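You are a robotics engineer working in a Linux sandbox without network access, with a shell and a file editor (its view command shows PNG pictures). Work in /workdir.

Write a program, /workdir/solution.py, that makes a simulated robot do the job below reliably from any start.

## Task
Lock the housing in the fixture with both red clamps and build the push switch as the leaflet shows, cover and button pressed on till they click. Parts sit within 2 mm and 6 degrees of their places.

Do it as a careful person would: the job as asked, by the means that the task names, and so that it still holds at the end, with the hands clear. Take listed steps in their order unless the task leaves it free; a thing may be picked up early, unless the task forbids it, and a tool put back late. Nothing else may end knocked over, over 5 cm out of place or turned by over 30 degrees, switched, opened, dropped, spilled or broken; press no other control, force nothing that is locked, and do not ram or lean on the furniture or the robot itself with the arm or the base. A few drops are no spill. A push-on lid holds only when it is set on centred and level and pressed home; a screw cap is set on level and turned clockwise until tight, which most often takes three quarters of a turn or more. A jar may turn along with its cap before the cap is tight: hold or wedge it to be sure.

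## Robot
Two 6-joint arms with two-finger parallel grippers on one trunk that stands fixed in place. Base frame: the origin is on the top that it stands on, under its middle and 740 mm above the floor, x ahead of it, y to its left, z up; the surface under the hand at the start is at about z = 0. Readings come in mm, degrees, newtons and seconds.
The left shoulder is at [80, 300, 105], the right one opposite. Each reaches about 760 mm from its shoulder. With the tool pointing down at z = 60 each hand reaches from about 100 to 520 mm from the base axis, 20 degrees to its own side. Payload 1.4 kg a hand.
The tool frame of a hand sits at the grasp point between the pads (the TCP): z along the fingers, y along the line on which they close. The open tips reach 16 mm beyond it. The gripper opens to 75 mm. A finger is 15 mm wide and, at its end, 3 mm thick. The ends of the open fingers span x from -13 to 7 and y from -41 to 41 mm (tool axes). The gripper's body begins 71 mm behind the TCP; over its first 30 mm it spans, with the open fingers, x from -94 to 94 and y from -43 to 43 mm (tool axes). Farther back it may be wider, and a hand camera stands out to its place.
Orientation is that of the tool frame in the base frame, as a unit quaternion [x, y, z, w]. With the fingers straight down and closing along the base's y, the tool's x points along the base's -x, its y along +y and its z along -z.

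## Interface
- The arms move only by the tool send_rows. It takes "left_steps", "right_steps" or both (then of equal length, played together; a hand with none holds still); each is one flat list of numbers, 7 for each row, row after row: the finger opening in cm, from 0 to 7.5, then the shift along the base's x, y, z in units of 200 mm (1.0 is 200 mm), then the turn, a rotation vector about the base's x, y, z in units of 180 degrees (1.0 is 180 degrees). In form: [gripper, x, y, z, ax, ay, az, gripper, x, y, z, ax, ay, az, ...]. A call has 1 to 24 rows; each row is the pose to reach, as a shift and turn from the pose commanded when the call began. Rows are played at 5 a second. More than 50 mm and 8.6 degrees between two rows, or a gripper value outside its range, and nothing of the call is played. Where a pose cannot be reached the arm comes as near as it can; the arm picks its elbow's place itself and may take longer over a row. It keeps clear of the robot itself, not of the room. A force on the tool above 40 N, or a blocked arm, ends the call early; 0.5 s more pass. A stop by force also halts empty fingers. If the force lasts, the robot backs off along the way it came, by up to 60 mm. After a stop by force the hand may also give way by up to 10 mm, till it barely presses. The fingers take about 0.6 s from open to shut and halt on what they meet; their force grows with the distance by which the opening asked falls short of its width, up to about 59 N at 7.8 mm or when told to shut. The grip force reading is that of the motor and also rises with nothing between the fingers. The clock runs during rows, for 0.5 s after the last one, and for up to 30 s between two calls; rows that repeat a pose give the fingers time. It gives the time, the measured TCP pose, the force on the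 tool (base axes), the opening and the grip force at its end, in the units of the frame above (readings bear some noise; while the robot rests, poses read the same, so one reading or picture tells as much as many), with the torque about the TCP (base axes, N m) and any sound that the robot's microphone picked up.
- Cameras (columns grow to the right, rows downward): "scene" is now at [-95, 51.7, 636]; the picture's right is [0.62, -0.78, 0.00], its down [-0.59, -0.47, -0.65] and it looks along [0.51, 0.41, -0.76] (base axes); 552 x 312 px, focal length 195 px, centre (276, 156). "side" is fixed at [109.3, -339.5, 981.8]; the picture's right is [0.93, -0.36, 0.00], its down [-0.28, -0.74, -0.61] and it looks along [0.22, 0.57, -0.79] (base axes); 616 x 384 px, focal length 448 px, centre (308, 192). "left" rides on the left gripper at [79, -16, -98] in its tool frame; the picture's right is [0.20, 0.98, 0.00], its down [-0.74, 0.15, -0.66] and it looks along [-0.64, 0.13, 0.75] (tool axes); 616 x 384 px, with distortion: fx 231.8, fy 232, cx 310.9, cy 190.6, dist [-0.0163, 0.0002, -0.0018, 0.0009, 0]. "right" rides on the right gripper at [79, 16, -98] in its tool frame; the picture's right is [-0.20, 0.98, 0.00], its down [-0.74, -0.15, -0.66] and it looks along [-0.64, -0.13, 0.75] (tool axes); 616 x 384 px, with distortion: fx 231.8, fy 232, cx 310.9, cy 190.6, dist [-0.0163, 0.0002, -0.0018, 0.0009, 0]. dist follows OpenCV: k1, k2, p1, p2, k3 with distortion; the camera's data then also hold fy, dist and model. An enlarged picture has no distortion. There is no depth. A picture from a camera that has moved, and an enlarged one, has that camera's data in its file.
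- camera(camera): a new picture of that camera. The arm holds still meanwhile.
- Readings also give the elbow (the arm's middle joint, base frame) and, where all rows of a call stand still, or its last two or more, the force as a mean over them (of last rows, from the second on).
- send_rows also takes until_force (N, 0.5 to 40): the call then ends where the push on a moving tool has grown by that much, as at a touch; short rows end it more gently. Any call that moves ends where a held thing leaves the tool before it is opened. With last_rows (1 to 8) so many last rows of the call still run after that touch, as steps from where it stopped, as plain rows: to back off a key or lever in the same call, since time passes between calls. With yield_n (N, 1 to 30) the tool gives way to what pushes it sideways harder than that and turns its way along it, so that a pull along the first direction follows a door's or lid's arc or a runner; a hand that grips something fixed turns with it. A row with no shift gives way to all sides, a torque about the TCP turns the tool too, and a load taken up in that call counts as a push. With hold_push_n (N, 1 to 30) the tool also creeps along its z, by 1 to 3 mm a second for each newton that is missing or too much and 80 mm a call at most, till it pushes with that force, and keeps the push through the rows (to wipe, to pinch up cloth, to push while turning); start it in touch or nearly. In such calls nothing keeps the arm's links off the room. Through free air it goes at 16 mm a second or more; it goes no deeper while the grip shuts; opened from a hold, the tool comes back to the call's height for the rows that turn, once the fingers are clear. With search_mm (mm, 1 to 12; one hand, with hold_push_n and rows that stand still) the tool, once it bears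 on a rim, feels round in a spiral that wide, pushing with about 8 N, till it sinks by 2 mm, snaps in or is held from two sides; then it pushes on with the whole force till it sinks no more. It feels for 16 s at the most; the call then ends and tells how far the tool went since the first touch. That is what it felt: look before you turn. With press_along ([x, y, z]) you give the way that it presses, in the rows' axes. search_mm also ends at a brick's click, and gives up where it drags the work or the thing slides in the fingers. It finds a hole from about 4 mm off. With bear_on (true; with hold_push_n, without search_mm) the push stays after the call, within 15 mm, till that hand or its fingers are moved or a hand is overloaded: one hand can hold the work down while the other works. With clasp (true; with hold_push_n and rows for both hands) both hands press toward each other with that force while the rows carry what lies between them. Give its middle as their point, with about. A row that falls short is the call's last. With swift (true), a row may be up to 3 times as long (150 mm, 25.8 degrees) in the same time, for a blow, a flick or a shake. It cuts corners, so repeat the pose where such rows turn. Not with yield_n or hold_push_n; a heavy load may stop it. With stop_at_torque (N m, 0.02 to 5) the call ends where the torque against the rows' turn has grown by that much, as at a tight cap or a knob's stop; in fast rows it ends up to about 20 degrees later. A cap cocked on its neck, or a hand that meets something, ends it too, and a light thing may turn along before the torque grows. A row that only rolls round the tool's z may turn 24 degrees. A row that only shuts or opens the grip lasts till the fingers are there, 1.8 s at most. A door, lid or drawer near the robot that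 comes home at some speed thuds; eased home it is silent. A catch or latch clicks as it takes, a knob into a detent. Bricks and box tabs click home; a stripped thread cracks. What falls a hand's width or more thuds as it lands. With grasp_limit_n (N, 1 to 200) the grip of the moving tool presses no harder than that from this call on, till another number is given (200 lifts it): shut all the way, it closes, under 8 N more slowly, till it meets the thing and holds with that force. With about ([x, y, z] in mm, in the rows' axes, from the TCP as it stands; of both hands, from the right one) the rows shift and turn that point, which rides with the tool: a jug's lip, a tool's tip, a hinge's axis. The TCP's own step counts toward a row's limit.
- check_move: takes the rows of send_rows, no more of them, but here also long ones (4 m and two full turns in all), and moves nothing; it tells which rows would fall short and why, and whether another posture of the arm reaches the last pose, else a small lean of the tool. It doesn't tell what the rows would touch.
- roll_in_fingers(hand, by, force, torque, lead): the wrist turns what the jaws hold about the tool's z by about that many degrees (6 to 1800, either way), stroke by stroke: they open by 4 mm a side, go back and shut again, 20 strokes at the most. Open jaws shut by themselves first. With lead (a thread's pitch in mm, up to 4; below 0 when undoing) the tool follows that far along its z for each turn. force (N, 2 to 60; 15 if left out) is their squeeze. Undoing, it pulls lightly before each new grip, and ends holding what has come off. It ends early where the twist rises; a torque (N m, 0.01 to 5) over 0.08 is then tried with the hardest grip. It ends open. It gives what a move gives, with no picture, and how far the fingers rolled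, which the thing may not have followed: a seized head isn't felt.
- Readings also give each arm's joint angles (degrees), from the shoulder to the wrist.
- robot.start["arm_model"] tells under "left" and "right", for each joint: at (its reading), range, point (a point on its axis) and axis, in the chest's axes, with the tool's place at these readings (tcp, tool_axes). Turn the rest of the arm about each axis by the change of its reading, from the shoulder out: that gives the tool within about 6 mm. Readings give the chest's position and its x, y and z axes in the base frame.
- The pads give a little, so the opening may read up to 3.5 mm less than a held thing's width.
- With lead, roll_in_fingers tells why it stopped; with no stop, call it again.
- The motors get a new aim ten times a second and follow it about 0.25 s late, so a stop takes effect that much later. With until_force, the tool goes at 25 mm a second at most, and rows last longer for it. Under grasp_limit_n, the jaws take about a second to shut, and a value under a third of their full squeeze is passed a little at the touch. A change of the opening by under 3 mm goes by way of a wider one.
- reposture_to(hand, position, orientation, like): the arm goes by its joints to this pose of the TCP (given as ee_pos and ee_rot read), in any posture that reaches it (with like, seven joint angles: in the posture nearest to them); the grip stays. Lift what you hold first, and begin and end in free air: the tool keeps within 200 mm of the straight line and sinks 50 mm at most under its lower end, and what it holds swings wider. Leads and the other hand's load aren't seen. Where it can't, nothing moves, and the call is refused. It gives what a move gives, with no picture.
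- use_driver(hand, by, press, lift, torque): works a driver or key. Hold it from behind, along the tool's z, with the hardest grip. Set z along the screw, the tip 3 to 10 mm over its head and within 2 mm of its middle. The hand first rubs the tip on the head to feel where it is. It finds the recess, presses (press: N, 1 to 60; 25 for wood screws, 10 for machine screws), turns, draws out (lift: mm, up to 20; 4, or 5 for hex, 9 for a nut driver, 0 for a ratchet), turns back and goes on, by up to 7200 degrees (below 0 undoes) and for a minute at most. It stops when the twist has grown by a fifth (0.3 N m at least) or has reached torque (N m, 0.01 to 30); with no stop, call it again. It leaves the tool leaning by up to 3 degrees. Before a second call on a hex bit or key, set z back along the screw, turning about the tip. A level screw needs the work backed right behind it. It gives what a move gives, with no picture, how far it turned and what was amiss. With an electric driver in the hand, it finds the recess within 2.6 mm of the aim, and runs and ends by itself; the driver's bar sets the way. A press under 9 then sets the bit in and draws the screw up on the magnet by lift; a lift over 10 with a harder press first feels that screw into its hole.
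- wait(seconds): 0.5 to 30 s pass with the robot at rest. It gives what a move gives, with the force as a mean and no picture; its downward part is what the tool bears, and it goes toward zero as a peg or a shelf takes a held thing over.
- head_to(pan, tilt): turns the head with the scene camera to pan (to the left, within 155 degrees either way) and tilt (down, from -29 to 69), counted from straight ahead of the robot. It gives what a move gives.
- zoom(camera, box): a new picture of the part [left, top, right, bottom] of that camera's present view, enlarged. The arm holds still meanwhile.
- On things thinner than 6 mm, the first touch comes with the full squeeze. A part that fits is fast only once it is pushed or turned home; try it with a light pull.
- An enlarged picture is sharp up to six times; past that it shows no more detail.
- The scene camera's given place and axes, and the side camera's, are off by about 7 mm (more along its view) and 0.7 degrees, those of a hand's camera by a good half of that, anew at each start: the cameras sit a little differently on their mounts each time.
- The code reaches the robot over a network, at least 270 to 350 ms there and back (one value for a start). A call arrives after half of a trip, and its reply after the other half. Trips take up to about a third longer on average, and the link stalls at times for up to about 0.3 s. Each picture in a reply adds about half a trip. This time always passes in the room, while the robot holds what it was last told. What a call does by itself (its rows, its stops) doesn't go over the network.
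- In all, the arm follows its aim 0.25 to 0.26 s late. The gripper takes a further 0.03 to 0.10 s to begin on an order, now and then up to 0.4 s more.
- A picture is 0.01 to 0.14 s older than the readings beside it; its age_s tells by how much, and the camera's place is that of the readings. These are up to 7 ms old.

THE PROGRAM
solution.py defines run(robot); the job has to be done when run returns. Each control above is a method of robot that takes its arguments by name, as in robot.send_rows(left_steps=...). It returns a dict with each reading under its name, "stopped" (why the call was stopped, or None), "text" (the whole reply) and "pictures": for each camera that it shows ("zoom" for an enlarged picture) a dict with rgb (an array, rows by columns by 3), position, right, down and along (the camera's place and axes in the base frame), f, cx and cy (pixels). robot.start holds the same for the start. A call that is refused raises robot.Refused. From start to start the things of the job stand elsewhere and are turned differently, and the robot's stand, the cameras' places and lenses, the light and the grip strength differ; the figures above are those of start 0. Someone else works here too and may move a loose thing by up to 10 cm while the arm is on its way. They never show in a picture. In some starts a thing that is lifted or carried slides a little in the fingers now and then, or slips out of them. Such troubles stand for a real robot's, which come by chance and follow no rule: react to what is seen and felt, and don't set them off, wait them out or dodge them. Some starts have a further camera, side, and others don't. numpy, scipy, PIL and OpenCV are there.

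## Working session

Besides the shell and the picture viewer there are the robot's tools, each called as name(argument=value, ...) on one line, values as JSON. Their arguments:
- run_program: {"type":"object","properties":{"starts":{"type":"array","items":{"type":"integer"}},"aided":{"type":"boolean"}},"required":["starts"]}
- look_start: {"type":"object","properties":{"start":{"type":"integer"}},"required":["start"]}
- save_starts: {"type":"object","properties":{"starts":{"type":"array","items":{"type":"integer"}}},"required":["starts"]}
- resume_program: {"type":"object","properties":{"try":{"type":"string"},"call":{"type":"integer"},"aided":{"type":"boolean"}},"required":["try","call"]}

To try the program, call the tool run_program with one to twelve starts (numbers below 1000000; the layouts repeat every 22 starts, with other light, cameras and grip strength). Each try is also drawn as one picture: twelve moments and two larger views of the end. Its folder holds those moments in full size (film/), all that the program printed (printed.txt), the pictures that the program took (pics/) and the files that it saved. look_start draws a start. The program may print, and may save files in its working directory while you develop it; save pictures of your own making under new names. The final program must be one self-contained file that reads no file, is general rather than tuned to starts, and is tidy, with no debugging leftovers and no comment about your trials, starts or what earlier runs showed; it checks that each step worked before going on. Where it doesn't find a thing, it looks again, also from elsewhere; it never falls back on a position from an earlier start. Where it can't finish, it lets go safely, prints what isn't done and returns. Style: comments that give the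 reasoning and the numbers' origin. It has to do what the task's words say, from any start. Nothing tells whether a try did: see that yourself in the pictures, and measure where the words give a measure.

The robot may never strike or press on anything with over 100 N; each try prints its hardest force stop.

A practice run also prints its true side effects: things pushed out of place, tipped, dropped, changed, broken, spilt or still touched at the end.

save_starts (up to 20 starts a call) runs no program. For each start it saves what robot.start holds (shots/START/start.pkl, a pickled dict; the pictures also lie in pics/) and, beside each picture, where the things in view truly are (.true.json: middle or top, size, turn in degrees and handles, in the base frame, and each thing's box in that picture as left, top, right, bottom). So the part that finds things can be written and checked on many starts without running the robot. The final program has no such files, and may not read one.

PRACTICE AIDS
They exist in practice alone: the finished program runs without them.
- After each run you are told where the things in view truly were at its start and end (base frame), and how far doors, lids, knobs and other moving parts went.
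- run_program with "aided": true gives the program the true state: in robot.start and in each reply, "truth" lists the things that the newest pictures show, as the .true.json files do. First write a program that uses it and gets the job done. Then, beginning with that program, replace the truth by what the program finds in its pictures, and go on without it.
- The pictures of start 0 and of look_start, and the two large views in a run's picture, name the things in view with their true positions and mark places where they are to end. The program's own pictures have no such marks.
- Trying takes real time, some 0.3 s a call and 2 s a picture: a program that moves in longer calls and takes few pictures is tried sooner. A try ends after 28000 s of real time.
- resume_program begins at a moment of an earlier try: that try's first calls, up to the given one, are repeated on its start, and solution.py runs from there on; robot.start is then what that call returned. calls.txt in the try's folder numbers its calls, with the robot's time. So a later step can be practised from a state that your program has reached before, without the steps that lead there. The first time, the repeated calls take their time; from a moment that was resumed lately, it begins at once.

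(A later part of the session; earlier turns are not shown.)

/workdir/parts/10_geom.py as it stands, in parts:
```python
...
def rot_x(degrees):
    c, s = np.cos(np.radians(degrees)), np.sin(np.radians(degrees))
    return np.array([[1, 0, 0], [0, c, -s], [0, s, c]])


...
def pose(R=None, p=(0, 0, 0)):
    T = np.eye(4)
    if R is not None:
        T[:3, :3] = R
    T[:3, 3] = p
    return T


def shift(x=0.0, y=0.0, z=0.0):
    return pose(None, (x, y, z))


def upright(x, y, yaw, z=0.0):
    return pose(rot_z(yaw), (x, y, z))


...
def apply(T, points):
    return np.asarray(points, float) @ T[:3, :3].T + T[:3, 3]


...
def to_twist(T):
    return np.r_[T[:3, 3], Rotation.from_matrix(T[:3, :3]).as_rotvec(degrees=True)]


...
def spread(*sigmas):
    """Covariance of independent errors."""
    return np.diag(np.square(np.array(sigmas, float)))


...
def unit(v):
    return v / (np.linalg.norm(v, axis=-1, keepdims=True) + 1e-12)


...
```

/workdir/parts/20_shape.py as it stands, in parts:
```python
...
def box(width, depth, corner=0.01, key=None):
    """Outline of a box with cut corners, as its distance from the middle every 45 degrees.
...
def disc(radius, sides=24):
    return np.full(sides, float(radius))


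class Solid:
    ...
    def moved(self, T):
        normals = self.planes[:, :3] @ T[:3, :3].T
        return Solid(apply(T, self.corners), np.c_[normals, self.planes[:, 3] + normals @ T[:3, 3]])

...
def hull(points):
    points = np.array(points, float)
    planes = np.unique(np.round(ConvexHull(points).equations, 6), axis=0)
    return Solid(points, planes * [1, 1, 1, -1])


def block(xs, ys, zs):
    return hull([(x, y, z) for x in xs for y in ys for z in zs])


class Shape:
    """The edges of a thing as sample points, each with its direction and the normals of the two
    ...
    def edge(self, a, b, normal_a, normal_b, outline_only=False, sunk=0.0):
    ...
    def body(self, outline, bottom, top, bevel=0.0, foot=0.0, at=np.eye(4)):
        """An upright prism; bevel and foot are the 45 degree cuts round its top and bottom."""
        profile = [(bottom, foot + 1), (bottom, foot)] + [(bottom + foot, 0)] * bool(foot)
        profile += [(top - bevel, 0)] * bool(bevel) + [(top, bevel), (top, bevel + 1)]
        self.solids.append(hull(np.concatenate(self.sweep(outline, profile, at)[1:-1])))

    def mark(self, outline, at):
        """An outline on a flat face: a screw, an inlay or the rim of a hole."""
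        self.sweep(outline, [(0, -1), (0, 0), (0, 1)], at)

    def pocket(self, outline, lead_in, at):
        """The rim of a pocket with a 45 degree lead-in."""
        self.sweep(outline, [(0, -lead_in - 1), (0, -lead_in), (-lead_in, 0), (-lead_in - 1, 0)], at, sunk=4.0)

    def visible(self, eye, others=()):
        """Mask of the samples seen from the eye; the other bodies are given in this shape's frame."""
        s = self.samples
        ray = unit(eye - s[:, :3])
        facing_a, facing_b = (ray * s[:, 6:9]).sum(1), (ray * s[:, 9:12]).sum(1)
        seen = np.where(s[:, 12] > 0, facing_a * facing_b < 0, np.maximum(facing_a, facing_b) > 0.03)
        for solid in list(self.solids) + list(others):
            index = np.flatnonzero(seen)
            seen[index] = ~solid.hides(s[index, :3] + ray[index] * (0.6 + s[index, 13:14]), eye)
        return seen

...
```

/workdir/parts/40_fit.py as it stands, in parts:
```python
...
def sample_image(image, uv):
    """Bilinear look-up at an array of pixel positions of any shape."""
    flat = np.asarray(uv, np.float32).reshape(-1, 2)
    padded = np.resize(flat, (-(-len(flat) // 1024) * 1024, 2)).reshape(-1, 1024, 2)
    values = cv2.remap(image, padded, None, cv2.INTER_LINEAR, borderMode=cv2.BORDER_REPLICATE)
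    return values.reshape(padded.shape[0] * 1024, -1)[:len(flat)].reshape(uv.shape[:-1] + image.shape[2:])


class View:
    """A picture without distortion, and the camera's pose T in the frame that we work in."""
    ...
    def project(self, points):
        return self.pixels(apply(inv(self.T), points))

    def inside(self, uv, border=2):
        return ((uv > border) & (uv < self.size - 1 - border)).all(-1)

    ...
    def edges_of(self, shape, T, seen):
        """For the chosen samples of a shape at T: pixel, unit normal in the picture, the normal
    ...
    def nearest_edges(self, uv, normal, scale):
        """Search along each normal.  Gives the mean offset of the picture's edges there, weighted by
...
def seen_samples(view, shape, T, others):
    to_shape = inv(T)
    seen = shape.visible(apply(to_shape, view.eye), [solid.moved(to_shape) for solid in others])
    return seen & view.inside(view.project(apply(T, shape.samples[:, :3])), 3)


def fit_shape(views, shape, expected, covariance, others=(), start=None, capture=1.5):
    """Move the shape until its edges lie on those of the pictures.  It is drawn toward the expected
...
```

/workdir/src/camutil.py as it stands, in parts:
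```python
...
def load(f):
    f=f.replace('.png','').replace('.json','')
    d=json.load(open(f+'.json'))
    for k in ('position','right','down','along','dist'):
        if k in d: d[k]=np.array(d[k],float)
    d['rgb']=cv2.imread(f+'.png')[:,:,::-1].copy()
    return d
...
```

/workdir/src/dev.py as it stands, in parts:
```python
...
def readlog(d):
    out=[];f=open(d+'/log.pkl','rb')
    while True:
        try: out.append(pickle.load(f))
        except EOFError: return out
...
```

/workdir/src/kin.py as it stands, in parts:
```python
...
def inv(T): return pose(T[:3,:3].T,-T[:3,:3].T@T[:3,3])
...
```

```bash
cd /workdir && head -22 runs/013_start0/printed.txt | cut -c1-700; python3 - <<'E'
import sys;sys.path.insert(0,'/workdir/src')
from dev import *
r=readlog('/workdir/runs/013_start0')[-1][2];print(r['stopped'],r['text'])
E
```

```text
{'stopped': None, 'text': 'every row is in reach', 'every row is in reach': '', 'pictures': {}} 0.3516225814819336
{'stopped': None, 'text': 'every row is in reach', 'every row is in reach': '', 'pictures': {}} 0.3893599510192871
{'stopped': None, 'text': 'left hand would fall short: row 1, 2 (row 1: joint 4 at its end (1 is at the shoulder); short by 307.0 mm and 0.0 degrees; another posture of the arm reaches the last pose)', 'left hand would fall short': 'row 1, 2 (row 1: joint 4 at its end (1 is at the shoulder); short by 307.0 mm and 0.0 degrees; another posture of the arm reaches the last pose)', 'pictures': {}} 0.5001280307769775
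hover cmd [380. 400.  50.] at [377.4 398.9  52. ] dq [-0.24  0.29 -0.03 -0.66  0.4  -0.56] F [5.1 1.9 1.1] [-0.06, 0.05, 0.05] [] 4.1
30 cmd [380. 400.  30.] at [380.7 400.1  38. ] dq [-0.24  1.3   0.14 -0.44  0.4  -0.56] F [0.2 0.3 3. ] [-0.04, 0.03, 0.05] [] 5.5
20 cmd [380. 400.  20.] at [381.3 400.1  29.1] dq [-0.24  1.47  0.24 -0.5   0.4  -0.56] F [0.3 0.5 2. ] [0.03, 0.04, 0.02] [] 6.9
15 cmd [380. 400.  15.] at [382.7 400.3  24.1] dq [-0.24  1.22  0.5  -0.52  0.4  -0.56] F [-0.4  0.   2.5] [-0.03, 0.06, 0.06] [] 8.3
10 cmd [380. 400.  10.] at [382.7 400.6  18.9] dq [-0.24  1.3   0.44 -0.34  0.4  -0.56] F [-0.8  0.5  2.8] [-0.02, 0.05, 0.06] [] 9.8
0 cmd [380. 400.   0.] at [382.1 400.1  14.7] dq [-0.24  1.91  0.95 -1.56  0.4  -0.56] F [1.2 0.2 6.7] [-0.04, 0.03, 0.02] [] 11.2
-10 cmd [380. 400. -10.] at [382.1 400.6  14.2] dq [-0.24  2.68  1.98 -3.46  0.4  -0.46] F [ 3.8  0.8 13.8] [-0.09, 0.04, 0.06] [] 12.6
-20 cmd [380. 400. -20.] at [381.9 400.8  13.5] dq [-0.24  3.93  2.62 -4.84  0.4  -0.46] F [ 3.3  1.3 18.8] [-0.09, 0.11, 0.03] [] 14.0
-30 cmd [380. 400. -30.] at [381.8 400.7  13.3] dq [-0.34  5.04  3.17 -6.4   0.3  -0.46] F [ 2.5  0.7 22.9] [-0.1, 0.11, 0.04] [] 15.4
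-40 cmd [380. 400. -40.] at [379.9 400.8  11.2] dq [-0.24  6.41  3.33 -7.84  0.2  -0.46] F [ 0.9 -1.  27.3] [-0.08, 0.33, 0.03] [] 16.8
-20 cmd [380. 400. -20.] at [381.7 400.5  13.3] dq [-0.14  4.43  1.82 -4.14  0.1  -0.46] F [-2.9 -0.7 17.7] [-0.04, 0.09, 0.04] [] 18.2
30 cmd [380. 400.  30.] at [379.1 399.5  27.8] dq [-0.14 -0.2  -0.36  0.26  0.1  -0.56] F [-3.3 -0.6 -1.6] [0.03, -0.03, 0.05] [] 19.8
STOP stopped in row 9 (left hand): the force on the tool changed by as much as was asked; the commanded pose now lies on the row's line, as far along as the tool got
until cmd [380. 400. -55.] at [382.  401.1  15.8] dq [ -0.24   7.23   6.66 -13.     0.2   -0.46] F [-1.6 -1.2  1.2] [0.02, -0.06, 0.09] ["stopped in row 9 (left hand): the force on the tool changed by as much as was asked; the commanded pose now lies on the row's line, as far along as the tool got"] 22.5
zero cmd [382.  401.1  15.8] at [381.9 400.6  15.9] dq [ 0.08 -0.09 -0.04 -0.09 -0.03  0.01] F [-1.8 -0.4 -1. ] [-0.01, -0.09, 0.05] [] 23.9
up30 cmd [382.  401.1  45.8] at [376.6 398.5  35.2] dq [ 0.18 -1.55 -0.6  -0.26 -0.03 -0.09] F [ 1.5 -0.1 -2.7] [-0.01, -0.04, 0.04] [] 25.3
STOP stopped in row 14 (left hand): the force on the tool passed its limit at 44 N (the readings are from after the stop); the commanded pose is now the measured one
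deep cmd [ 382.   401.1 -144.2] at [380.  404.1  14.6] dq [  0.18  20.39   8.56 -28.27  -1.43   0.21] F [ 0.3 -1.   2.5] [0.07, 0.05, -0.08] ['stops so far: 1, the hardest at 44 N', 'stopped in row 14 (left hand): the force on the tool passed its limit at 44 N (the readings are from after the stop); the commanded pose is now the measured one'] 28.7
zero cmd [380.  404.1  14.6] at [379.8 404.1  15. ] dq [ 0.01  0.1  -0.   -0.05  0.06  0.13] F [-0.7  0.1  4.2] [0.01, 0.01, 0.05] ['stops so far: 1, the hardest at 44 N'] 30.1
None clock: 33.3
left_ee_pos: [466.0, 404.5, 100.5]
left_ee_rot: [0.001, 1.0, 0.011, 0.01]
left_wrist_force: [-10.8, -1.2, -4.4]
left_torque: [0.09, -0.03, -0.03]
left_opening: 0.0
left_gripper_force: 0.0
left_joint angles: [-12.7, 45.8, 0.0, 45.9, 86.9, 90.9, -12.8]
left_elbow: [265.6, 344.8, 288.1]
left hand out of reach, approached as far as the arm can: row 4 (row 4: joint 4 at its end (1 is at the shoulder); short by 32.0 mm and 0.0 degrees)
right_ee_pos: [306.4, -295.5, 128.1]
right_ee_rot: [0.002, 1.0, 0.005, 0.0]
right_wrist_force: [-0.3, -0.7, 0.2]
right_torque: [-0.02, 0.02, 0.0]
right_opening: 74.8
right_gripper_force: 0.0
right_joint angles: [0.5, 3.9, 0.0, 99.8, 76.2, 89.4, 0.7]
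right_elbow: [99.1, -298.6, 369.0]
left joints allow a turn about the tool's z of: [110.0, -130.0]
chest position: [0.0, -0.2, 105.0]
chest axes: [[1.0, 0.0, 0.0], [0.0, 1.0, 0.0], [0.0, 0.0, 1.0]]
head pan, tilt: [38.5, 49.2]
stops so far: 1, the hardest at 44 N
```

```bash
cd /workdir
python3 - <<'E'
import re
s=open('/workdir/parts/20_shape.py').read()
s=s.replace('''    def visible(self, eye, others=()):''','''    def slab(self, corners, thickness):
        """A flat convex piece, given by the corners of its face, anticlockwise as seen from outside."""
        corners = np.array(corners, float)
        normal = unit(np.cross(corners[1] - corners[0], corners[2] - corners[1]))
        for a, b in zip(corners, np.roll(corners, -1, 0)):
            side = unit(np.cross(b - a, normal))
            self.edge(a, b, side, normal)
            self.edge(a - thickness * normal, b - thickness * normal, side, -normal, outline_only=True)
        self.solids.append(hull(np.r_[corners, corners - thickness * normal]))

    def visible(self, eye, others=()):''')
open('/workdir/parts/20_shape.py','w').write(s)
E
cat > parts/30_models.py <<'E'
# ======================================================================================
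# The things of the job.  Sizes were measured in close pictures of the hand cameras.
# Each frame has its origin under the middle of the thing.  In the built switch all are turned like
# the fixture: x from the left clamp to the right one, y to the back, where the teal sensor sits.
# ======================================================================================

NEST_FLOOR, NEST_TOP = 59.0, 66.0       # heights of the fixture's nest
HOUSING_TOP = 22.0
CLAMP_PIVOT = 83.0                      # from the middle of the nest
CLAMP_TOP = 98.0


def clamp_pose(end, angle):
    """Pose in the fixture of the left (end -1) or right (+1) clamp; it is open at 0 and shut at 90."""
    return upright(end * CLAMP_PIVOT, 0, -end * angle)


def add_clamp(shape, at):
    shape.body(box(7.8, 29.6, 2), 75.3, CLAMP_TOP - 0.5, bevel=1.2, at=at @ shift(y=-0.9))
    nose = [(-7.9, 9.8), (-7.9, -9.9), (-4.95, -26.7), (4.95, -26.7), (7.9, -9.9), (7.9, 9.8)]
    shape.slab(apply(at, [(x, y, 75.3) for x, y in nose]), 6.0)
    return shape


def fixture_shape():
    shape = Shape(4.0)
    shape.body(box(330, 122, 8), 0, 9.5, bevel=0.5)
    shape.body(box(208, 104, 10), 47.3, NEST_FLOOR, bevel=0.5)
    shape.body(box(146.5, 76, 6), NEST_FLOOR, NEST_TOP, bevel=0.5)
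    shape.pocket(box(132.8, 56.8, key=12.2), 1.5, shift(z=NEST_TOP))
    shape.body(box(32, 12, 2), 64, 76, bevel=1.5, at=shift(-30, 45))
    for y in (-1, 1):
        for x in (-1, 0, 1):
            shape.mark(disc(2.1, 12), shift(45 * x, 33.45 * y, 66.2))
        for x in (-1, 1):
            shape.mark(disc(4.05, 12), shift(92 * x, 40 * y, 59.6))
            shape.mark(disc(5, 12), shift(153 * x, 49.5 * y, 10))
    # Uprights, motor and cable get no edges; they only hide things and stand in the way.
    shape.solids += [block((-122, -104), (-45, 45), (0, 72)), block((104, 126), (-45, 45), (0, 72)),
                     block((-104, 104), (-40, 40), (0, 47)), block((-178, -122), (-28, 28), (0, 72)),
                     block((-170, -135), (28, 85), (25, 65)), block((-162, -143), (85, 122), (0, 52))]
    return shape


def leaflet_shape():
    """An A3 sheet that leans back over its own foot."""
    shape = Shape(14.0)
    shape.slab([(-210, -96, 2), (210, -96, 2), (210, 38, 265), (-210, 38, 265)], 2.0)
    shape.slab([(-210, -96, 2), (210, -96, 2), (210, 96, 2), (-210, 96, 2)], 2.0)
    return shape


def housing_shape():
    shape = Shape(2.5)
    shape.body(box(132, 56, 2, key=12), 0, 8, bevel=0.5, foot=0.8)
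    shape.body(box(104, 56, 2), 8, 16, bevel=0.5)
    shape.body(box(98, 50.3), 16, HOUSING_TOP, bevel=1.0)
    shape.pocket(box(26.8, 29.8, key=6.2), 1.0, shift(0, -7, HOUSING_TOP))
    shape.pocket(disc(6.4), 1.0, shift(0, 17, HOUSING_TOP))
    for x in (-1, 1):
        shape.pocket(box(22.8, 29.8, key=6.2), 1.0, shift(34 * x, -7, HOUSING_TOP))
        shape.pocket(box(22.8, 9.8), 1.0, shift(34 * x, 17, HOUSING_TOP))
        shape.mark(disc(2.65, 12), shift(59 * x, 18, 8.4))
    return shape


def contact_shape():
    shape = Shape(1.3)
    shape.body(box(26, 29, 0.7, key=6), 0, 25, bevel=0.6, foot=1.0)
    shape.body(disc(3.5, 16), 25, 39, bevel=0.5)
    for x in (-1, 1):
        shape.mark(box(5, 14), shift(9.5 * x, 2, 25.05))
    return shape


def terminal_shape():
    shape = Shape(1.3)
    shape.body(box(22, 29, 0.7, key=6), 0, 25, bevel=0.5, foot=1.1)
    for y in (-8, 0, 8):
        shape.mark(disc(3.05, 16), shift(2.1, y, 25))
    return shape


def cord_grip_shape():
    shape = Shape(1.2)
    shape.body(box(22, 9, 0.8), 0, 23.5, bevel=0.5, foot=1.0)
    for end in (-1, 1):
        shape.mark(disc(2.44, 12), shift(7.5 * end, 0, 24))
        shape.mark(disc(3.1, 16), pose(rot_x(90 * end), (0, -4.55 * end, 16.8)))
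    return shape


def lamp_shape():
    shape = Shape(1.2)
    shape.body(disc(6), 0, 16, foot=1.0)
    shape.body(disc(5.8), 16, 32, bevel=2.0)
    return shape


def cover_shape():
    shape = Shape(2.2)
    shape.body(box(104, 56, 2), 0, 19, bevel=0.5)
    shape.mark(disc(7.05), shift(0, 17, 19))
    shape.mark(disc(4.7), shift(0, -7, 19))
    return shape


def button_shape():
    shape = Shape(1.5)
    shape.body(disc(12), 0, 15, bevel=1.6, foot=1.0)
    return shape
E
cat > lib.py <<'E'
import sys,json,glob,pickle,time;sys.path.insert(0,'/workdir/src')
for f in sorted(glob.glob('/workdir/parts/*.py')): exec(compile(open(f).read(),f,'exec'))
from dev import readlog
np.set_printoptions(precision=2,suppress=True,linewidth=170)
LAY={int(k):v for k,v in json.load(open('/workdir/layouts.json')).items()}
def truepose(s,name):
    if name=='fixture':
        a,b=[np.array(next(t for t in LAY[s] if t['name'].startswith(n))['pivot']) for n in('left sw','right sw')]
        return [upright(*((a+b)/2)[:2],np.degrees(np.arctan2(*(b-a)[1::-1])))]
    return [upright(*t['centre'][:2],t['yaw']) for t in LAY[s] if name in t['name']]
def scenepics(s):
    L=readlog(glob.glob(f'/workdir/runs/01[12]_start{s}')[0])
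    return [r['pictures']['scene'] for n,k,r in L if n=='camera'][0],[r['pictures']['zoom'] for n,k,r in L if n=='zoom'],L
def mosaic(s):
    full,Z,L=scenepics(s);Z=Z[:9];T=[]
    for k,p in enumerate(Z):
        ref=full['rgb'][k//3*104:k//3*104+104,k%3*184:k%3*184+184].astype(float);sm=cv2.resize(p['rgb'],(184,104),interpolation=cv2.INTER_AREA).astype(float)
        T.append(np.clip(p['rgb']*np.median((ref+1)/(sm+1),(0,1)),0,255).astype('uint8'))
    return View({**Z[0],'rgb':np.vstack([np.hstack(T[j*3:j*3+3]) for j in range(3)])})
def draw(view,shape,T,others=(),k=2,col=(0,255,255),im=None):
    if im is None: im=cv2.resize(view.rgb[:,:,::-1],None,fx=k,fy=k,interpolation=cv2.INTER_CUBIC)
    seen=seen_samples(view,shape,T,others)
    if seen.sum()==0: return im
    uv,n,J,sp=view.edges_of(shape,T,seen);o,sure=view.nearest_edges(uv,n,.8)
    for (u,v),s in zip((uv+.5)*k-.5,sure): cv2.circle(im,(int(round(u*8)),int(round(v*8))),6,col if s>.4 else (255,0,255),-1,cv2.LINE_AA,3)
    return im
def drawsolid(view,solid,im,k=2,col=(0,255,0)):
    uv=(view.project(solid.corners)+.5)*k-.5
    cv2.polylines(im,[cv2.convexHull(np.round(uv).astype(np.int32))],True,col,1,cv2.LINE_AA)
def crop(im,view,P,k,w,h):
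    u,v=(view.project(np.array(P,float))*k).astype(int);im=cv2.copyMakeBorder(im,h,h,w,w,cv2.BORDER_CONSTANT);u=np.clip(u,0,im.shape[1]-2*w);v=np.clip(v,0,im.shape[0]-2*h);return im[v+h-h//2:v+h+h-h//2,u+w-w//2:u+w+w-w//2]
E
cat > t1.py <<'E'
from lib import *
ims=[]
for s in (18,21,8,4):
    v=mosaic(s);F=fixture_shape();[add_clamp(F,clamp_pose(e,0)) for e in(-1,1)];T0=truepose(s,'fixture')[0]
    f=max([fit_shape([v],F,T0,spread(15,15,10,.7,.7,1),start=T0@shift(x,y),capture=5) for x in(-14,-7,0,7,14) for y in(-14,-7,0,7,14)],key=lambda f:f.support);print(to_twist(inv(T0)@f.T),f.support)
    v.T=T0@inv(f.T)@v.T;im=draw(v,F,T0,k=2.5)
    for so in F.solids[4:10]: drawsolid(v,so.moved(T0),im,2.5)
    Lf=leaflet_shape();TL=truepose(s,'leaflet')[0];draw(v,Lf,TL,k=2.5,im=im)
    ims.append(crop(im,v,apply(T0,(-30,60,40)),2.5,950,760))
cv2.imwrite('v/a.png',np.vstack([np.hstack(ims[:2]),np.hstack(ims[2:])]))
E
python3 t1.py
```

```text
[-2.6  -0.96  5.79  0.59 -0.08 -0.1 ] 0.6592703467485618
[-0.07  3.43  4.22 -0.39  0.18  0.81] 0.6821508433967028
[ 3.48  5.24  7.69 -0.2   0.2  -0.23] 0.6501519666084794
[-3.58 -3.66 11.94  0.02 -0.14  0.09] 0.6814245097866557
```

View /workdir/v/a.png

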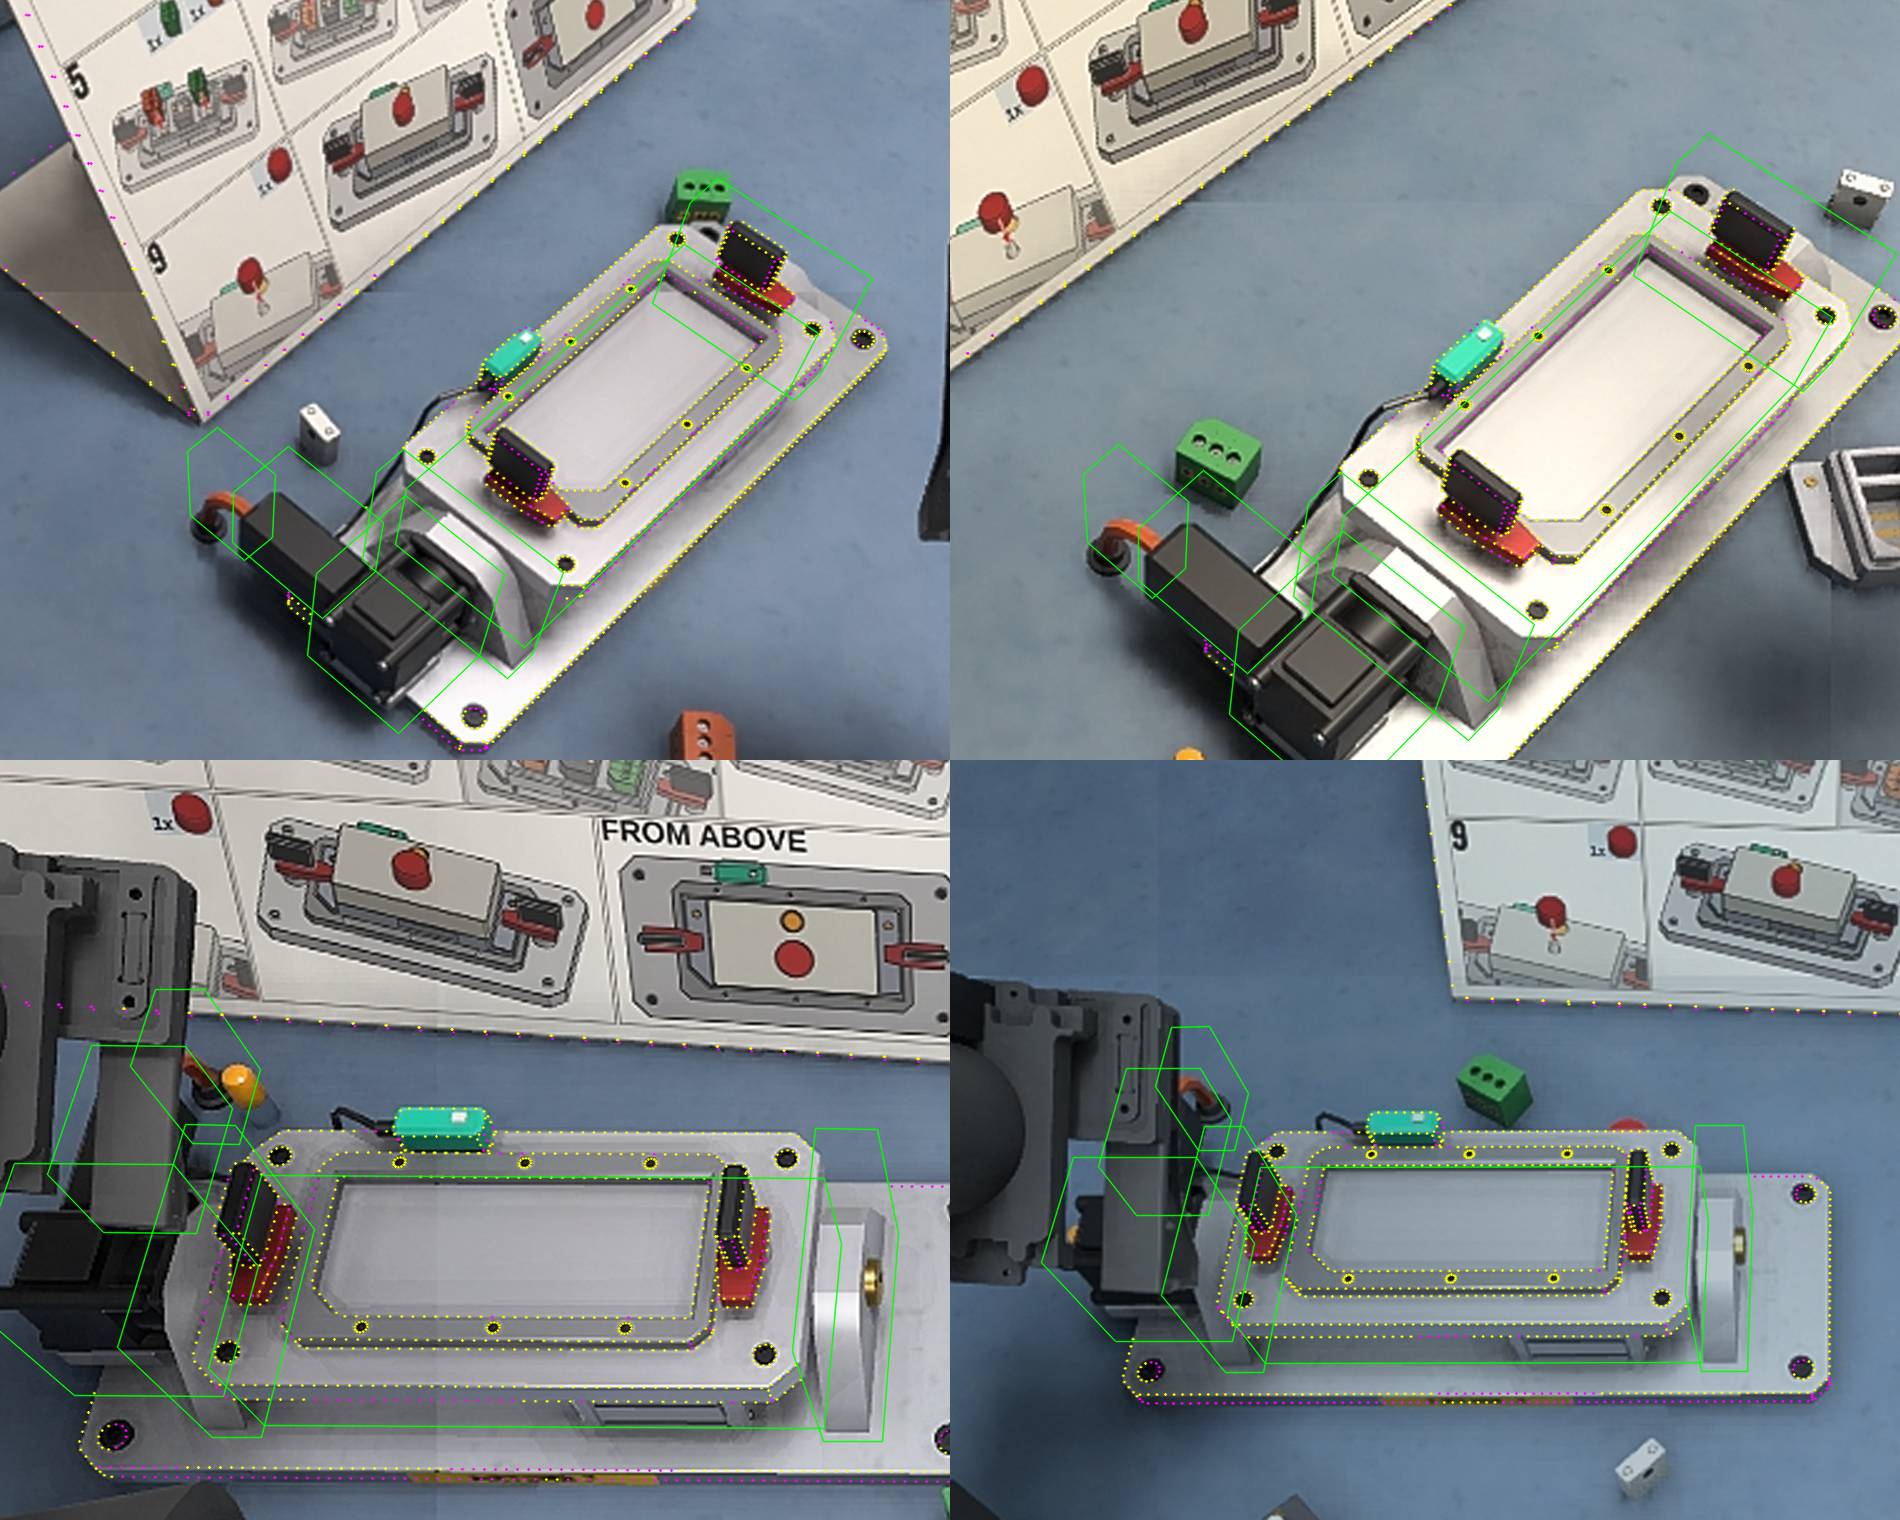

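```bash
cd /workdir && cat > t1.py <<'E'
from lib import *
import dims
F=fixture_shape();[add_clamp(F,clamp_pose(e,0)) for e in(-1,1)]
views=[];E=[];CT={}
for s in range(22):
    v=mosaic(s);T0=truepose(s,'fixture')[0]
    f=max([fit_shape([v],F,T0,spread(15,15,10,.7,.7,1),start=T0@shift(x,y),capture=5) for x in(-10,0,10) for y in(-10,0,10)],key=lambda f:f.support);E.append(np.r_[to_twist(inv(T0)@f.T),f.support])
    v.T=T0@inv(f.T)@v.T;CT[s]=v.T;v.smooth=None;views.append((v,T0))
E=np.array(E);print(E.mean(0),E.std(0),E[:,6].min());pickle.dump(CT,open('v/scenecams.pkl','wb'))
for pic,T in pickle.load(open('v/fixobs.pkl','rb')):
    v=View(pic);v.T=inv(T);v.smooth=None;views.append((v,np.eye(4)))
xs,ys,zs=np.arange(-220,190,3.),np.arange(-80,140,3.),np.arange(2,110,3.)
G=np.stack(np.meshgrid(xs,ys,zs,indexing='ij'),-1).reshape(-1,3);n=np.zeros(len(G))
for v,T in views:
    im=cv2.GaussianBlur(v.rgb,(0,0),1).astype(np.float32)+1;q=np.log(im[...,2]/im[...,0]);ref=np.percentile(q,85);blue=((q>ref-.17)&(ref>.25)&(im[...,1]>45)&(im[...,2]>im[...,1]*1.05)).astype(np.float32)
    uv=v.project(apply(T,G));ok=v.inside(uv)&(apply(inv(v.T)@T,G)[:,2]>30);n[ok]+=sample_image(blue,uv[ok])>.9
O=(n<2).reshape(len(xs),len(ys),len(zs));top=(O*zs).max(2)
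for j in range(0,len(ys),3): print(f'{ys[j]:4.0f}',''.join(f'{top[i,j]:4.0f}' for i in range(4,44,2)),' |',''.join(f'{top[i,j]:4.0f}' for i in range(104,134,2)))
print('    ',''.join(f'{xs[i]:4.0f}' for i in range(4,44,2)),' |',''.join(f'{xs[i]:4.0f}' for i in range(104,134,2)))
E
python3 t1.py; cat > t2.py <<'E'
from lib import *
import dims
CT=pickle.load(open('v/scenecams.pkl','rb'))
def leaf(p):
    s=Shape(14.);w=p['w']
    s.slab([(-w,p['y0'],p['z0']),(w,p['y0'],p['z0']),(w,p['y1'],p['z1']),(-w,p['y1'],p['z1'])],2.);s.slab([(-w,p['y0'],2),(w,p['y0'],2),(w,p['y2'],2),(-w,p['y2'],2)],2.);return s
obs=[]
for s in (0,4,6,8,9,16,18,21):
    v=mosaic(s);v.T=CT[s];obs.append((v,truepose(s,'leaflet')[0]))
p=dict(w=210,y0=-96,z0=3,y1=50,z1=265,y2=96)
from scipy.optimize import minimize
for y1 in (38,45,52,60,70,80,90):
    s=leaf({**p,'y1':y1});print(y1,np.array([fit_shape([v],s,T,spread(2,2,1,.2,.2,.5),capture=6).support for v,T in obs]))
E
python3 t2.py
```

```text
[ 1.1   3.51  5.7   0.31 -0.09 -0.26  0.65] [7.15 6.13 6.72 0.49 0.31 0.47 0.04] 0.48946330673254607
 -80    0   0   0   0   0   0   0   0   0   0   0   0   0   0   0   0   0   0   0   0  |    0   0   0   0   0   0   0 107 107 107 107 107 107   0   0
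 -71    0   0   0   0   0   0   0   0   0   0   0   0   0   0   0   0   0   0   0   0  |    0   0   0   0   0   0   0 107   0 107 107 107 107   0   0
 -62    0   0   0   0   0   0   0   0   0  11  14  14  14  17  17  14  14  14  14  14  |   14  14   8  11  11  11  11  14  26  23  14   0  80   0   0
 -53    0   0   0   0   0   0   0   0  11  17  20  26  32  35  38  41  47  50  53  56  |   44  50  50  50  50  50  44  38  35  26  86  14   8   0   0
 -44    0   0   0   0   0   0   0   5  11  17  23  26  32  35  41  47  50  56  59  65  |   80  77  68  68  62  53  47  41  35  29  23  77  80   0   0
 -35    0   0   0   0   0   0   0   5  11  17  23  26  32  38  44  47  53  56  62  65  |   89  83  74  68  62  53  47  41  35  29  23  17   8   0   0
 -26    0   0   0   0   0   0   0   5  11  17  23  29  35  41  47  53  59  65  68  71  |   89  83  77  68  62  53  47  41  35  29  23  17   8   0   0
 -17    0   0   0   0   0  56  59  62  65  68  68  68  68  68  71  77  80  77  80  83  |   86  80  74  71  62  56  47  41  35  29  23  17   8   0   0
  -8    0   0   0  38  44  50  56  62  65  68  71  74  77  83  86  89  92  95  98  98  |   89  80  74  68  62  56  50  44  38  29  23  17  11   0   0
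   1    0   0  29  35  44  50  56  62  65  68  71  77  80  83  86  89  92  95  92  92  |   89  77  74  68  62  56  50  44  38  32  23  17  11   0   0
  10   11  17  23  32  41  50  59  62  65  68  71  74  77  83  86  89  89  86  77  80  |   86  80  65  65  62  59  50  44  38  32  26  17  11   0   0
  19    2  14  23  32  47  47  47  50  56  59  62  65  68  74  77  80  59  68  68  80  |   83  77  74  56  56  53  50  44  38  32  26  17  11   0   0
  28    2  14  20  29  35  41  47  53  56  59  62  68  68  71  77  50  53  56  68  74  |   74  71  65  47  47  47  44  41  38  32  26  17  11   0   0
  37    2  14  23  26  32  41  47  53  59  62  65  68  71  71  44  41  44  56  65  68  |   71  65  59  41  38  38  38  38  35  29  26  17  11   0   0
  46    8   8  14  23  32  41  47  53  56  62  62  65  68  71  29  32  38  50  56  62  |   65  59  32  29  29  29  29  26  29  26  23  17  11   0   0
  55    0   2  11  23  32  41  47  53  56  59  62  65  68  17  20  23  32  38  44  44  |   23  23  17  17  20  17  17  17  17  17  17  14   0   0   0
  64    0   2  14  23  32  41  47  53  56  59  62  62   2   2   2   5   5   0   2   5  |    2   2   2   2   2   2   2   2   2   2   2   0   0   0   0
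  73    0   5  14  23  32  41  47  53  53  53  53   0   0   0   0   0   0   0   0   0  |    0   0   0   0   0   0   0   0   0   0   0   0   0   0   0
  82    0   5  14  20  32  38  38  41  44  47   0   0   0   0   0   0   0   0   0   0  |    0   0   0   0   0   0   0   0   0   0   0   0   0   0   0
  91    0   2  11  17  20  26  32  38  41  44   0   0   0   0   0   0   0   0   0   0  |    0   0   0   0   0   0   0   0   0   0   0   0   0   0   0
 100    0   0   0   0  17  23  29  35  38  35   0   0   0   0   0   0   0   0   0   0  |    0   0   0   0   0   0   0   0   0   0   0   0   0   0   0
 109    0   0   0   0   0   0  26  29  29  20   0   0   0   0   0   0   0   0   0   0  |    0   0   0   0   0   0   0   0   0   0   0   0   0   0   0
 118    0   0   0   0   0   0   0   5   0   0   0   0   0   0   0   0   0   0   0   0  |    0   0   0   0   0   0   0   0   0   0   0   0   0   0   0
 127    0   0   0   0   0   0   0   0   0   0   0   0   0   0   0   0   0   0   0   0  |    0   0   0   0   0   0   0   0   0   0   0   0   0   0   0
 136    0   0   0   0   0   0   0   0   0   0   0   0   0   0   0   0   0   0   0   0  |    0   0   0   0   0   0   0   0   0   0   0   0   0   0   0
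     -208-202-196-190-184-178-172-166-160-154-148-142-136-130-124-118-112-106-100 -94  |   92  98 104 110 116 122 128 134 140 146 152 158 164 170 176
38 [0.61 0.63 0.64 0.67 0.68 0.58 0.56 0.66]
45 [0.64 0.74 0.67 0.72 0.81 0.76 0.8  0.77]
52 [0.58 0.84 0.83 0.78 0.85 0.85 0.87 0.86]
60 [0.72 0.65 0.66 0.65 0.66 0.61 0.66 0.7 ]
70 [0.74 0.55 0.63 0.6  0.55 0.56 0.59 0.63]
80 [0.43 0.48 0.51 0.63 0.57 0.47 0.42 0.66]
90 [0.41 0.49 0.5  0.61 0.56 0.49 0.47 0.41]
```

```bash
cd /workdir && python3 - <<'E'
s=open('/workdir/parts/30_models.py').read()
a=s.index("    shape.solids += [block((-122");b=s.index("    return shape",a)
s=s[:a]+'''    for inner, outer in ((-104, -122), (104, 126)):
        shape.solids.append(hull([(x, y * half, z) for x in (inner, outer) for y in (-1, 1)
                                  for half, z in ((47, 0), (22, 64))]))
    shape.solids += [block((-104, 104), (-38, 38), (0, 47)), block((-192, -122), (-24, 24), (10, 66)),
                     block((-173, -141), (24, 86), (22, 56)), block((-169, -151), (86, 119), (0, 43))]
'''+s[b:]
s=s.replace("(210, 38, 265), (-210, 38, 265)","(210, 51, 265), (-210, 51, 265)").replace("(-210, -96, 2), (210, -96, 2), (210, 51","(-210, -96, 3), (210, -96, 3), (210, 51")
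open('/workdir/parts/30_models.py','w').write(s)
E
cat > t1.py <<'E'
from lib import *
CT=pickle.load(open('v/scenecams.pkl','rb'))
SH=dict(housing=housing_shape(),contact=contact_shape(),orange=terminal_shape(),green=terminal_shape(),cord=cord_grip_shape(),lamp=lamp_shape(),cover=cover_shape(),button=button_shape())
rows={k:[] for k in SH};pix={k:[] for k in SH};tabs=[]
for s in range(22):
    v=mosaic(s);v.T=CT[s];im=v.smooth+8;tint=np.log(np.dstack([im[...,0]/im[...,1],im[...,2]/im[...,1],im[...,1]]))
    for k,sh in SH.items():
        for T in truepose(s,k)[:1]:
            f=max([fit_shape([v],sh,T,spread(5,5,1,.3,.3,1),start=T@shift(x,y),capture=2.5) for x in(-4,4) for y in(-4,4)],key=lambda f:f.support)
            uv=v.project(apply(f.T,sh.corners));m=np.zeros(v.rgb.shape[:2],'uint8');cv2.fillConvexPoly(m,cv2.convexHull(np.round(uv).astype('int32')),1)
            ring=(cv2.dilate(m,np.ones((21,21)))>0)&(cv2.dilate(m,np.ones((9,9)))==0);m=cv2.erode(m,np.ones((3,3)))>0
            w=170 if k in('housing','cover') else 60
            c=cv2.resize(crop(v.rgb[:,:,::-1],v,T[:3,3]+[0,0,12],1,w,w),(84,84),interpolation=cv2.INTER_AREA if w>84 else cv2.INTER_CUBIC);cv2.putText(c,f'{f.support:.2f}',(0,10),0,.35,(0,255,255));rows[k].append(c)
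            tb=np.median(tint[ring],0)
            if f.support>.55 and tb[1]-tb[0]>.2: pix[k].append(tint[m]-tb);tabs.append(np.r_[tb,np.std(tint[ring],0)])
    if s==6: rows['orange'].append(c*0)
cv2.imwrite('v/a.png',np.vstack([np.hstack(r) for r in rows.values()]))
tabs=np.array(tabs);print(tabs.mean(0),tabs.std(0),np.median(tabs,0))
for k,P in pix.items():
    X=np.concatenate([p[np.random.randint(len(p),size=300)] for p in P]).astype('float32');_,l,C=cv2.kmeans(X*np.float32([1,1,.4]),3,None,(3,30,.001),3,cv2.KMEANS_PP_CENTERS)
    print(k,len(P),*[f'{(l==i).mean():.2f}{X[l[:,0]==i].mean(0)}{X[l[:,0]==i].std(0)}' for i in range(3)])
E
python3 t1.py
```

```text
Traceback (most recent call last):
  File "/workdir/t1.py", line 8, in <module>
    for T in truepose(s,k)[:1]:
             ~~~~~~~~^^^^^
  File "/workdir/lib.py", line 10, in truepose
    return [upright(*t['centre'][:2],t['yaw']) for t in LAY[s] if name in t['name']]
                                     ~^^^^^^^
KeyError: 'yaw'
```

View /workdir/v/a.png

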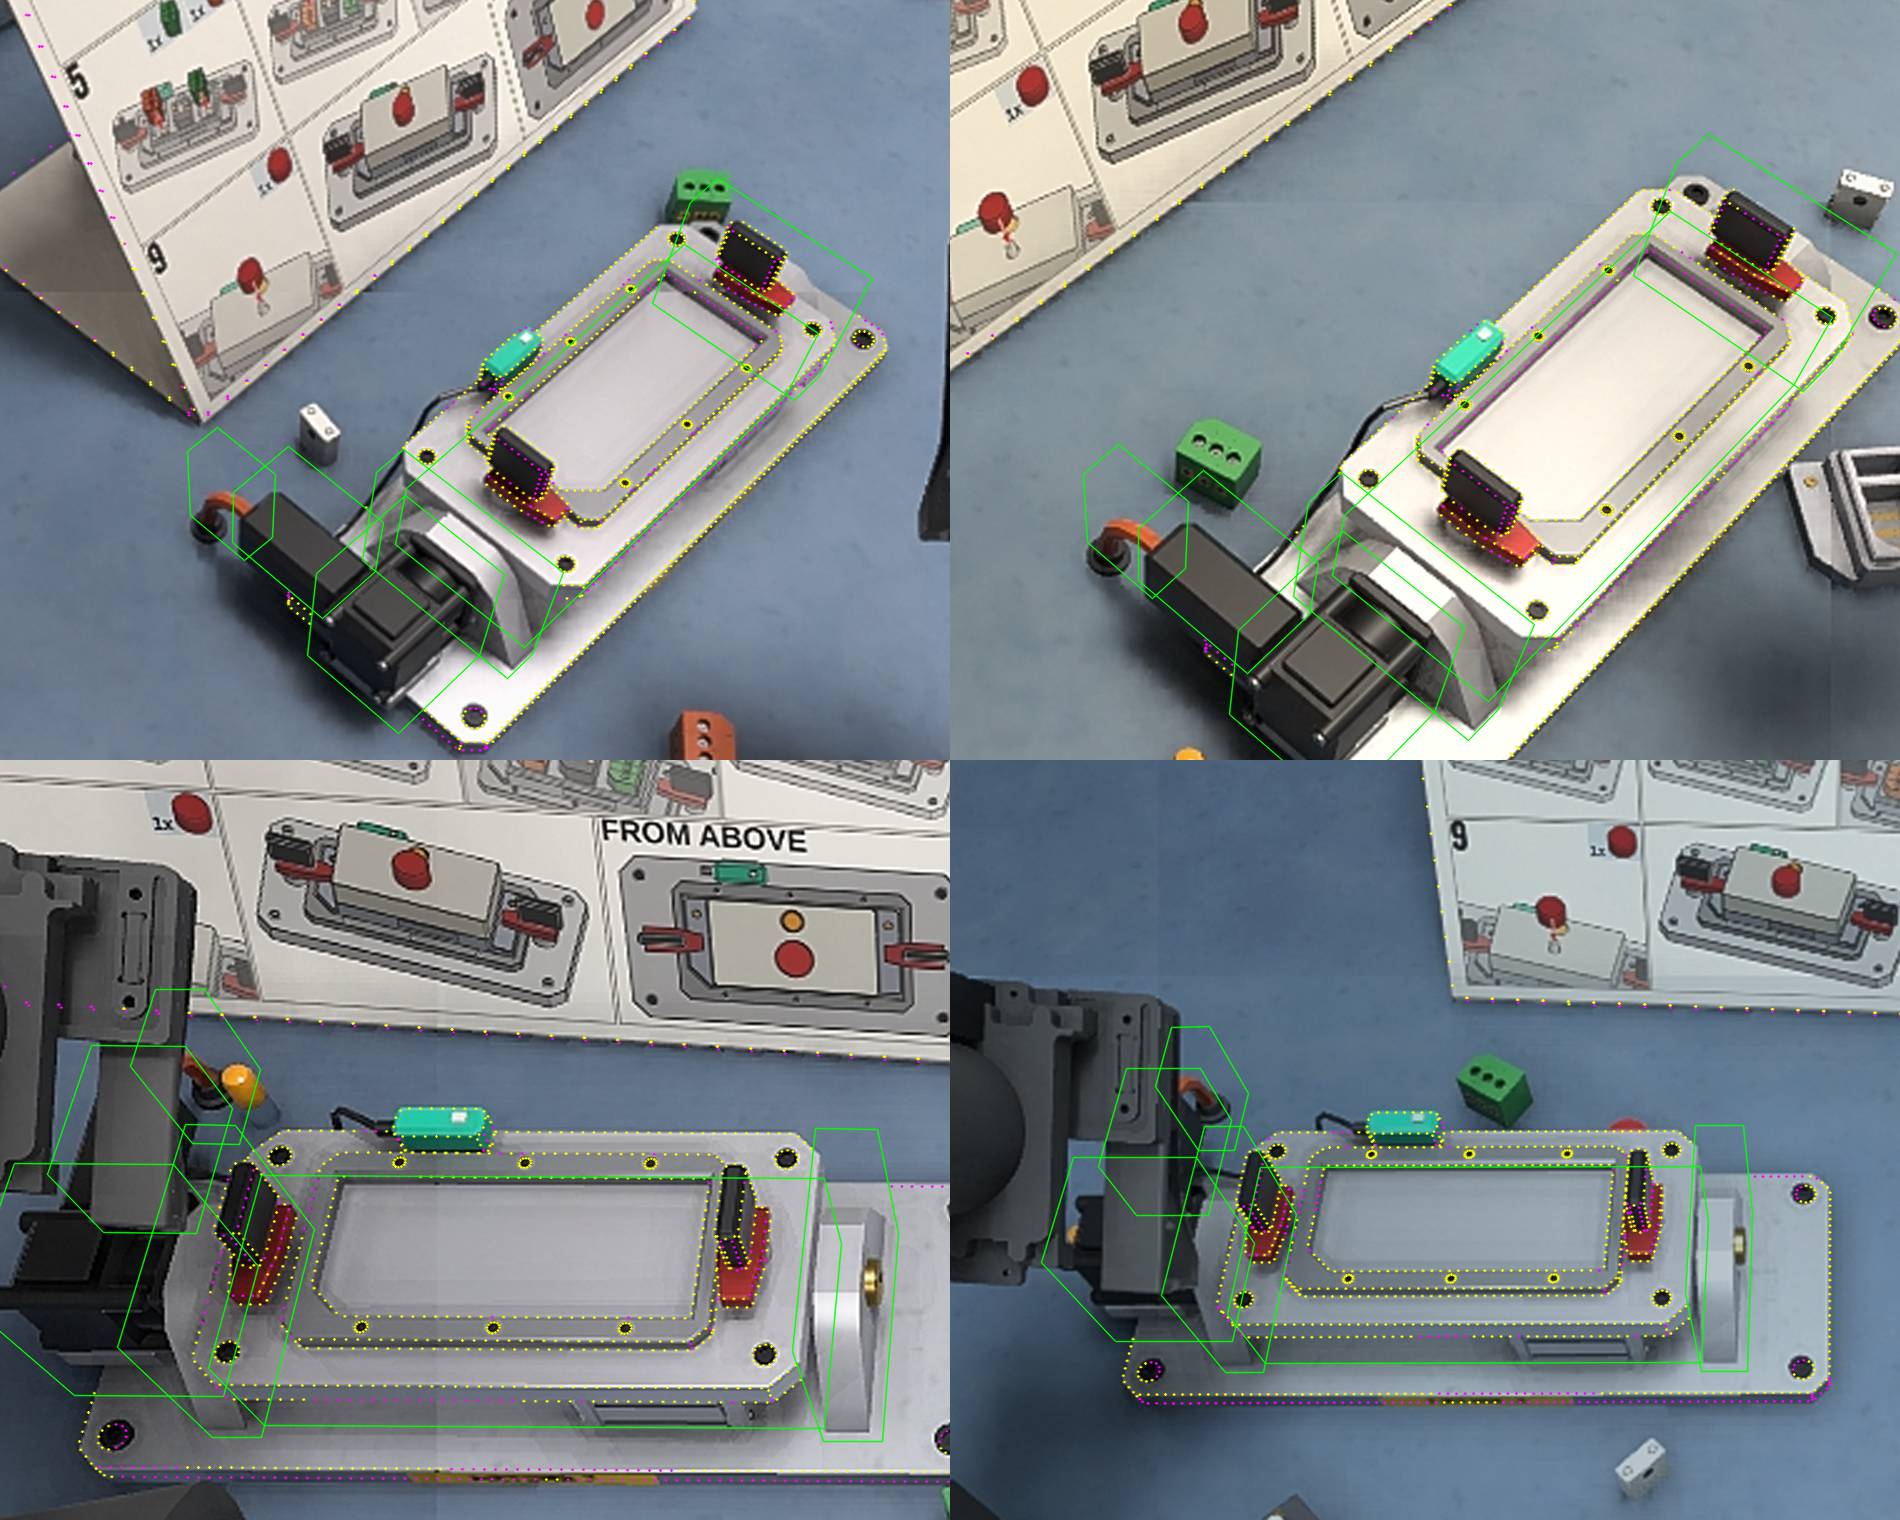

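```bash
cd /workdir && rm v/a.png && sed -i "s/if name in t\['name'\]\]/if name in t['name'] and 'yaw' in t]/" lib.py && python3 t1.py
```

```text
[-0.16  0.16  4.82  0.03  0.02  0.09] [0.03 0.03 0.15 0.05 0.03 0.1 ] [-0.16  0.17  4.82  0.01  0.01  0.05]
housing 10 0.44[ 0.13 -0.1   0.37][0.02 0.04 0.1 ] 0.33[ 0.12 -0.08 -0.02][0.02 0.04 0.1 ] 0.22[ 0.12 -0.07 -0.37][0.02 0.03 0.13]
contact 13 0.46[ 0.08 -0.04 -0.89][0.04 0.04 0.18] 0.53[ 0.16 -0.18 -0.14][0.06 0.11 0.33] 0.01[-0.82 -0.3   0.23][0.26 0.03 0.24]
orange 16 0.35[ 0.8  -0.64 -0.12][0.05 0.08 0.11] 0.22[ 0.65 -0.37 -0.55][0.12 0.11 0.32] 0.43[ 0.87 -0.65 -0.6 ][0.09 0.1  0.18]
green 20 0.16[-0.19 -0.34 -0.41][0.18 0.12 0.38] 0.51[-0.45 -0.63  0.2 ][0.07 0.07 0.1 ] 0.33[-0.54 -0.6  -0.43][0.08 0.11 0.16]
cord 17 0.51[ 0.15 -0.16  0.5 ][0.01 0.02 0.12] 0.35[ 0.13 -0.13 -0.01][0.02 0.02 0.12] 0.14[ 0.09 -0.09 -0.41][0.03 0.03 0.2 ]
lamp 13 0.56[ 0.48 -1.08  0.16][0.06 0.29 0.2 ] 0.05[-0.95 -0.18  0.17][0.26 0.02 0.36] 0.39[ 0.06 -0.08 -0.27][0.14 0.16 0.22]
cover 21 0.85[ 0.14 -0.16  0.57][0.02 0.02 0.09] 0.04[ 0.08 -0.08 -0.59][0.03 0.04 0.22] 0.10[ 0.11 -0.12 -0.02][0.02 0.03 0.13]
button 20 0.51[ 1.19 -0.15 -0.76][0.08 0.05 0.25] 0.16[ 0.58 -0.11 -0.11][0.13 0.06 0.31] 0.32[ 0.9  -0.09 -0.63][0.1  0.07 0.35]
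```

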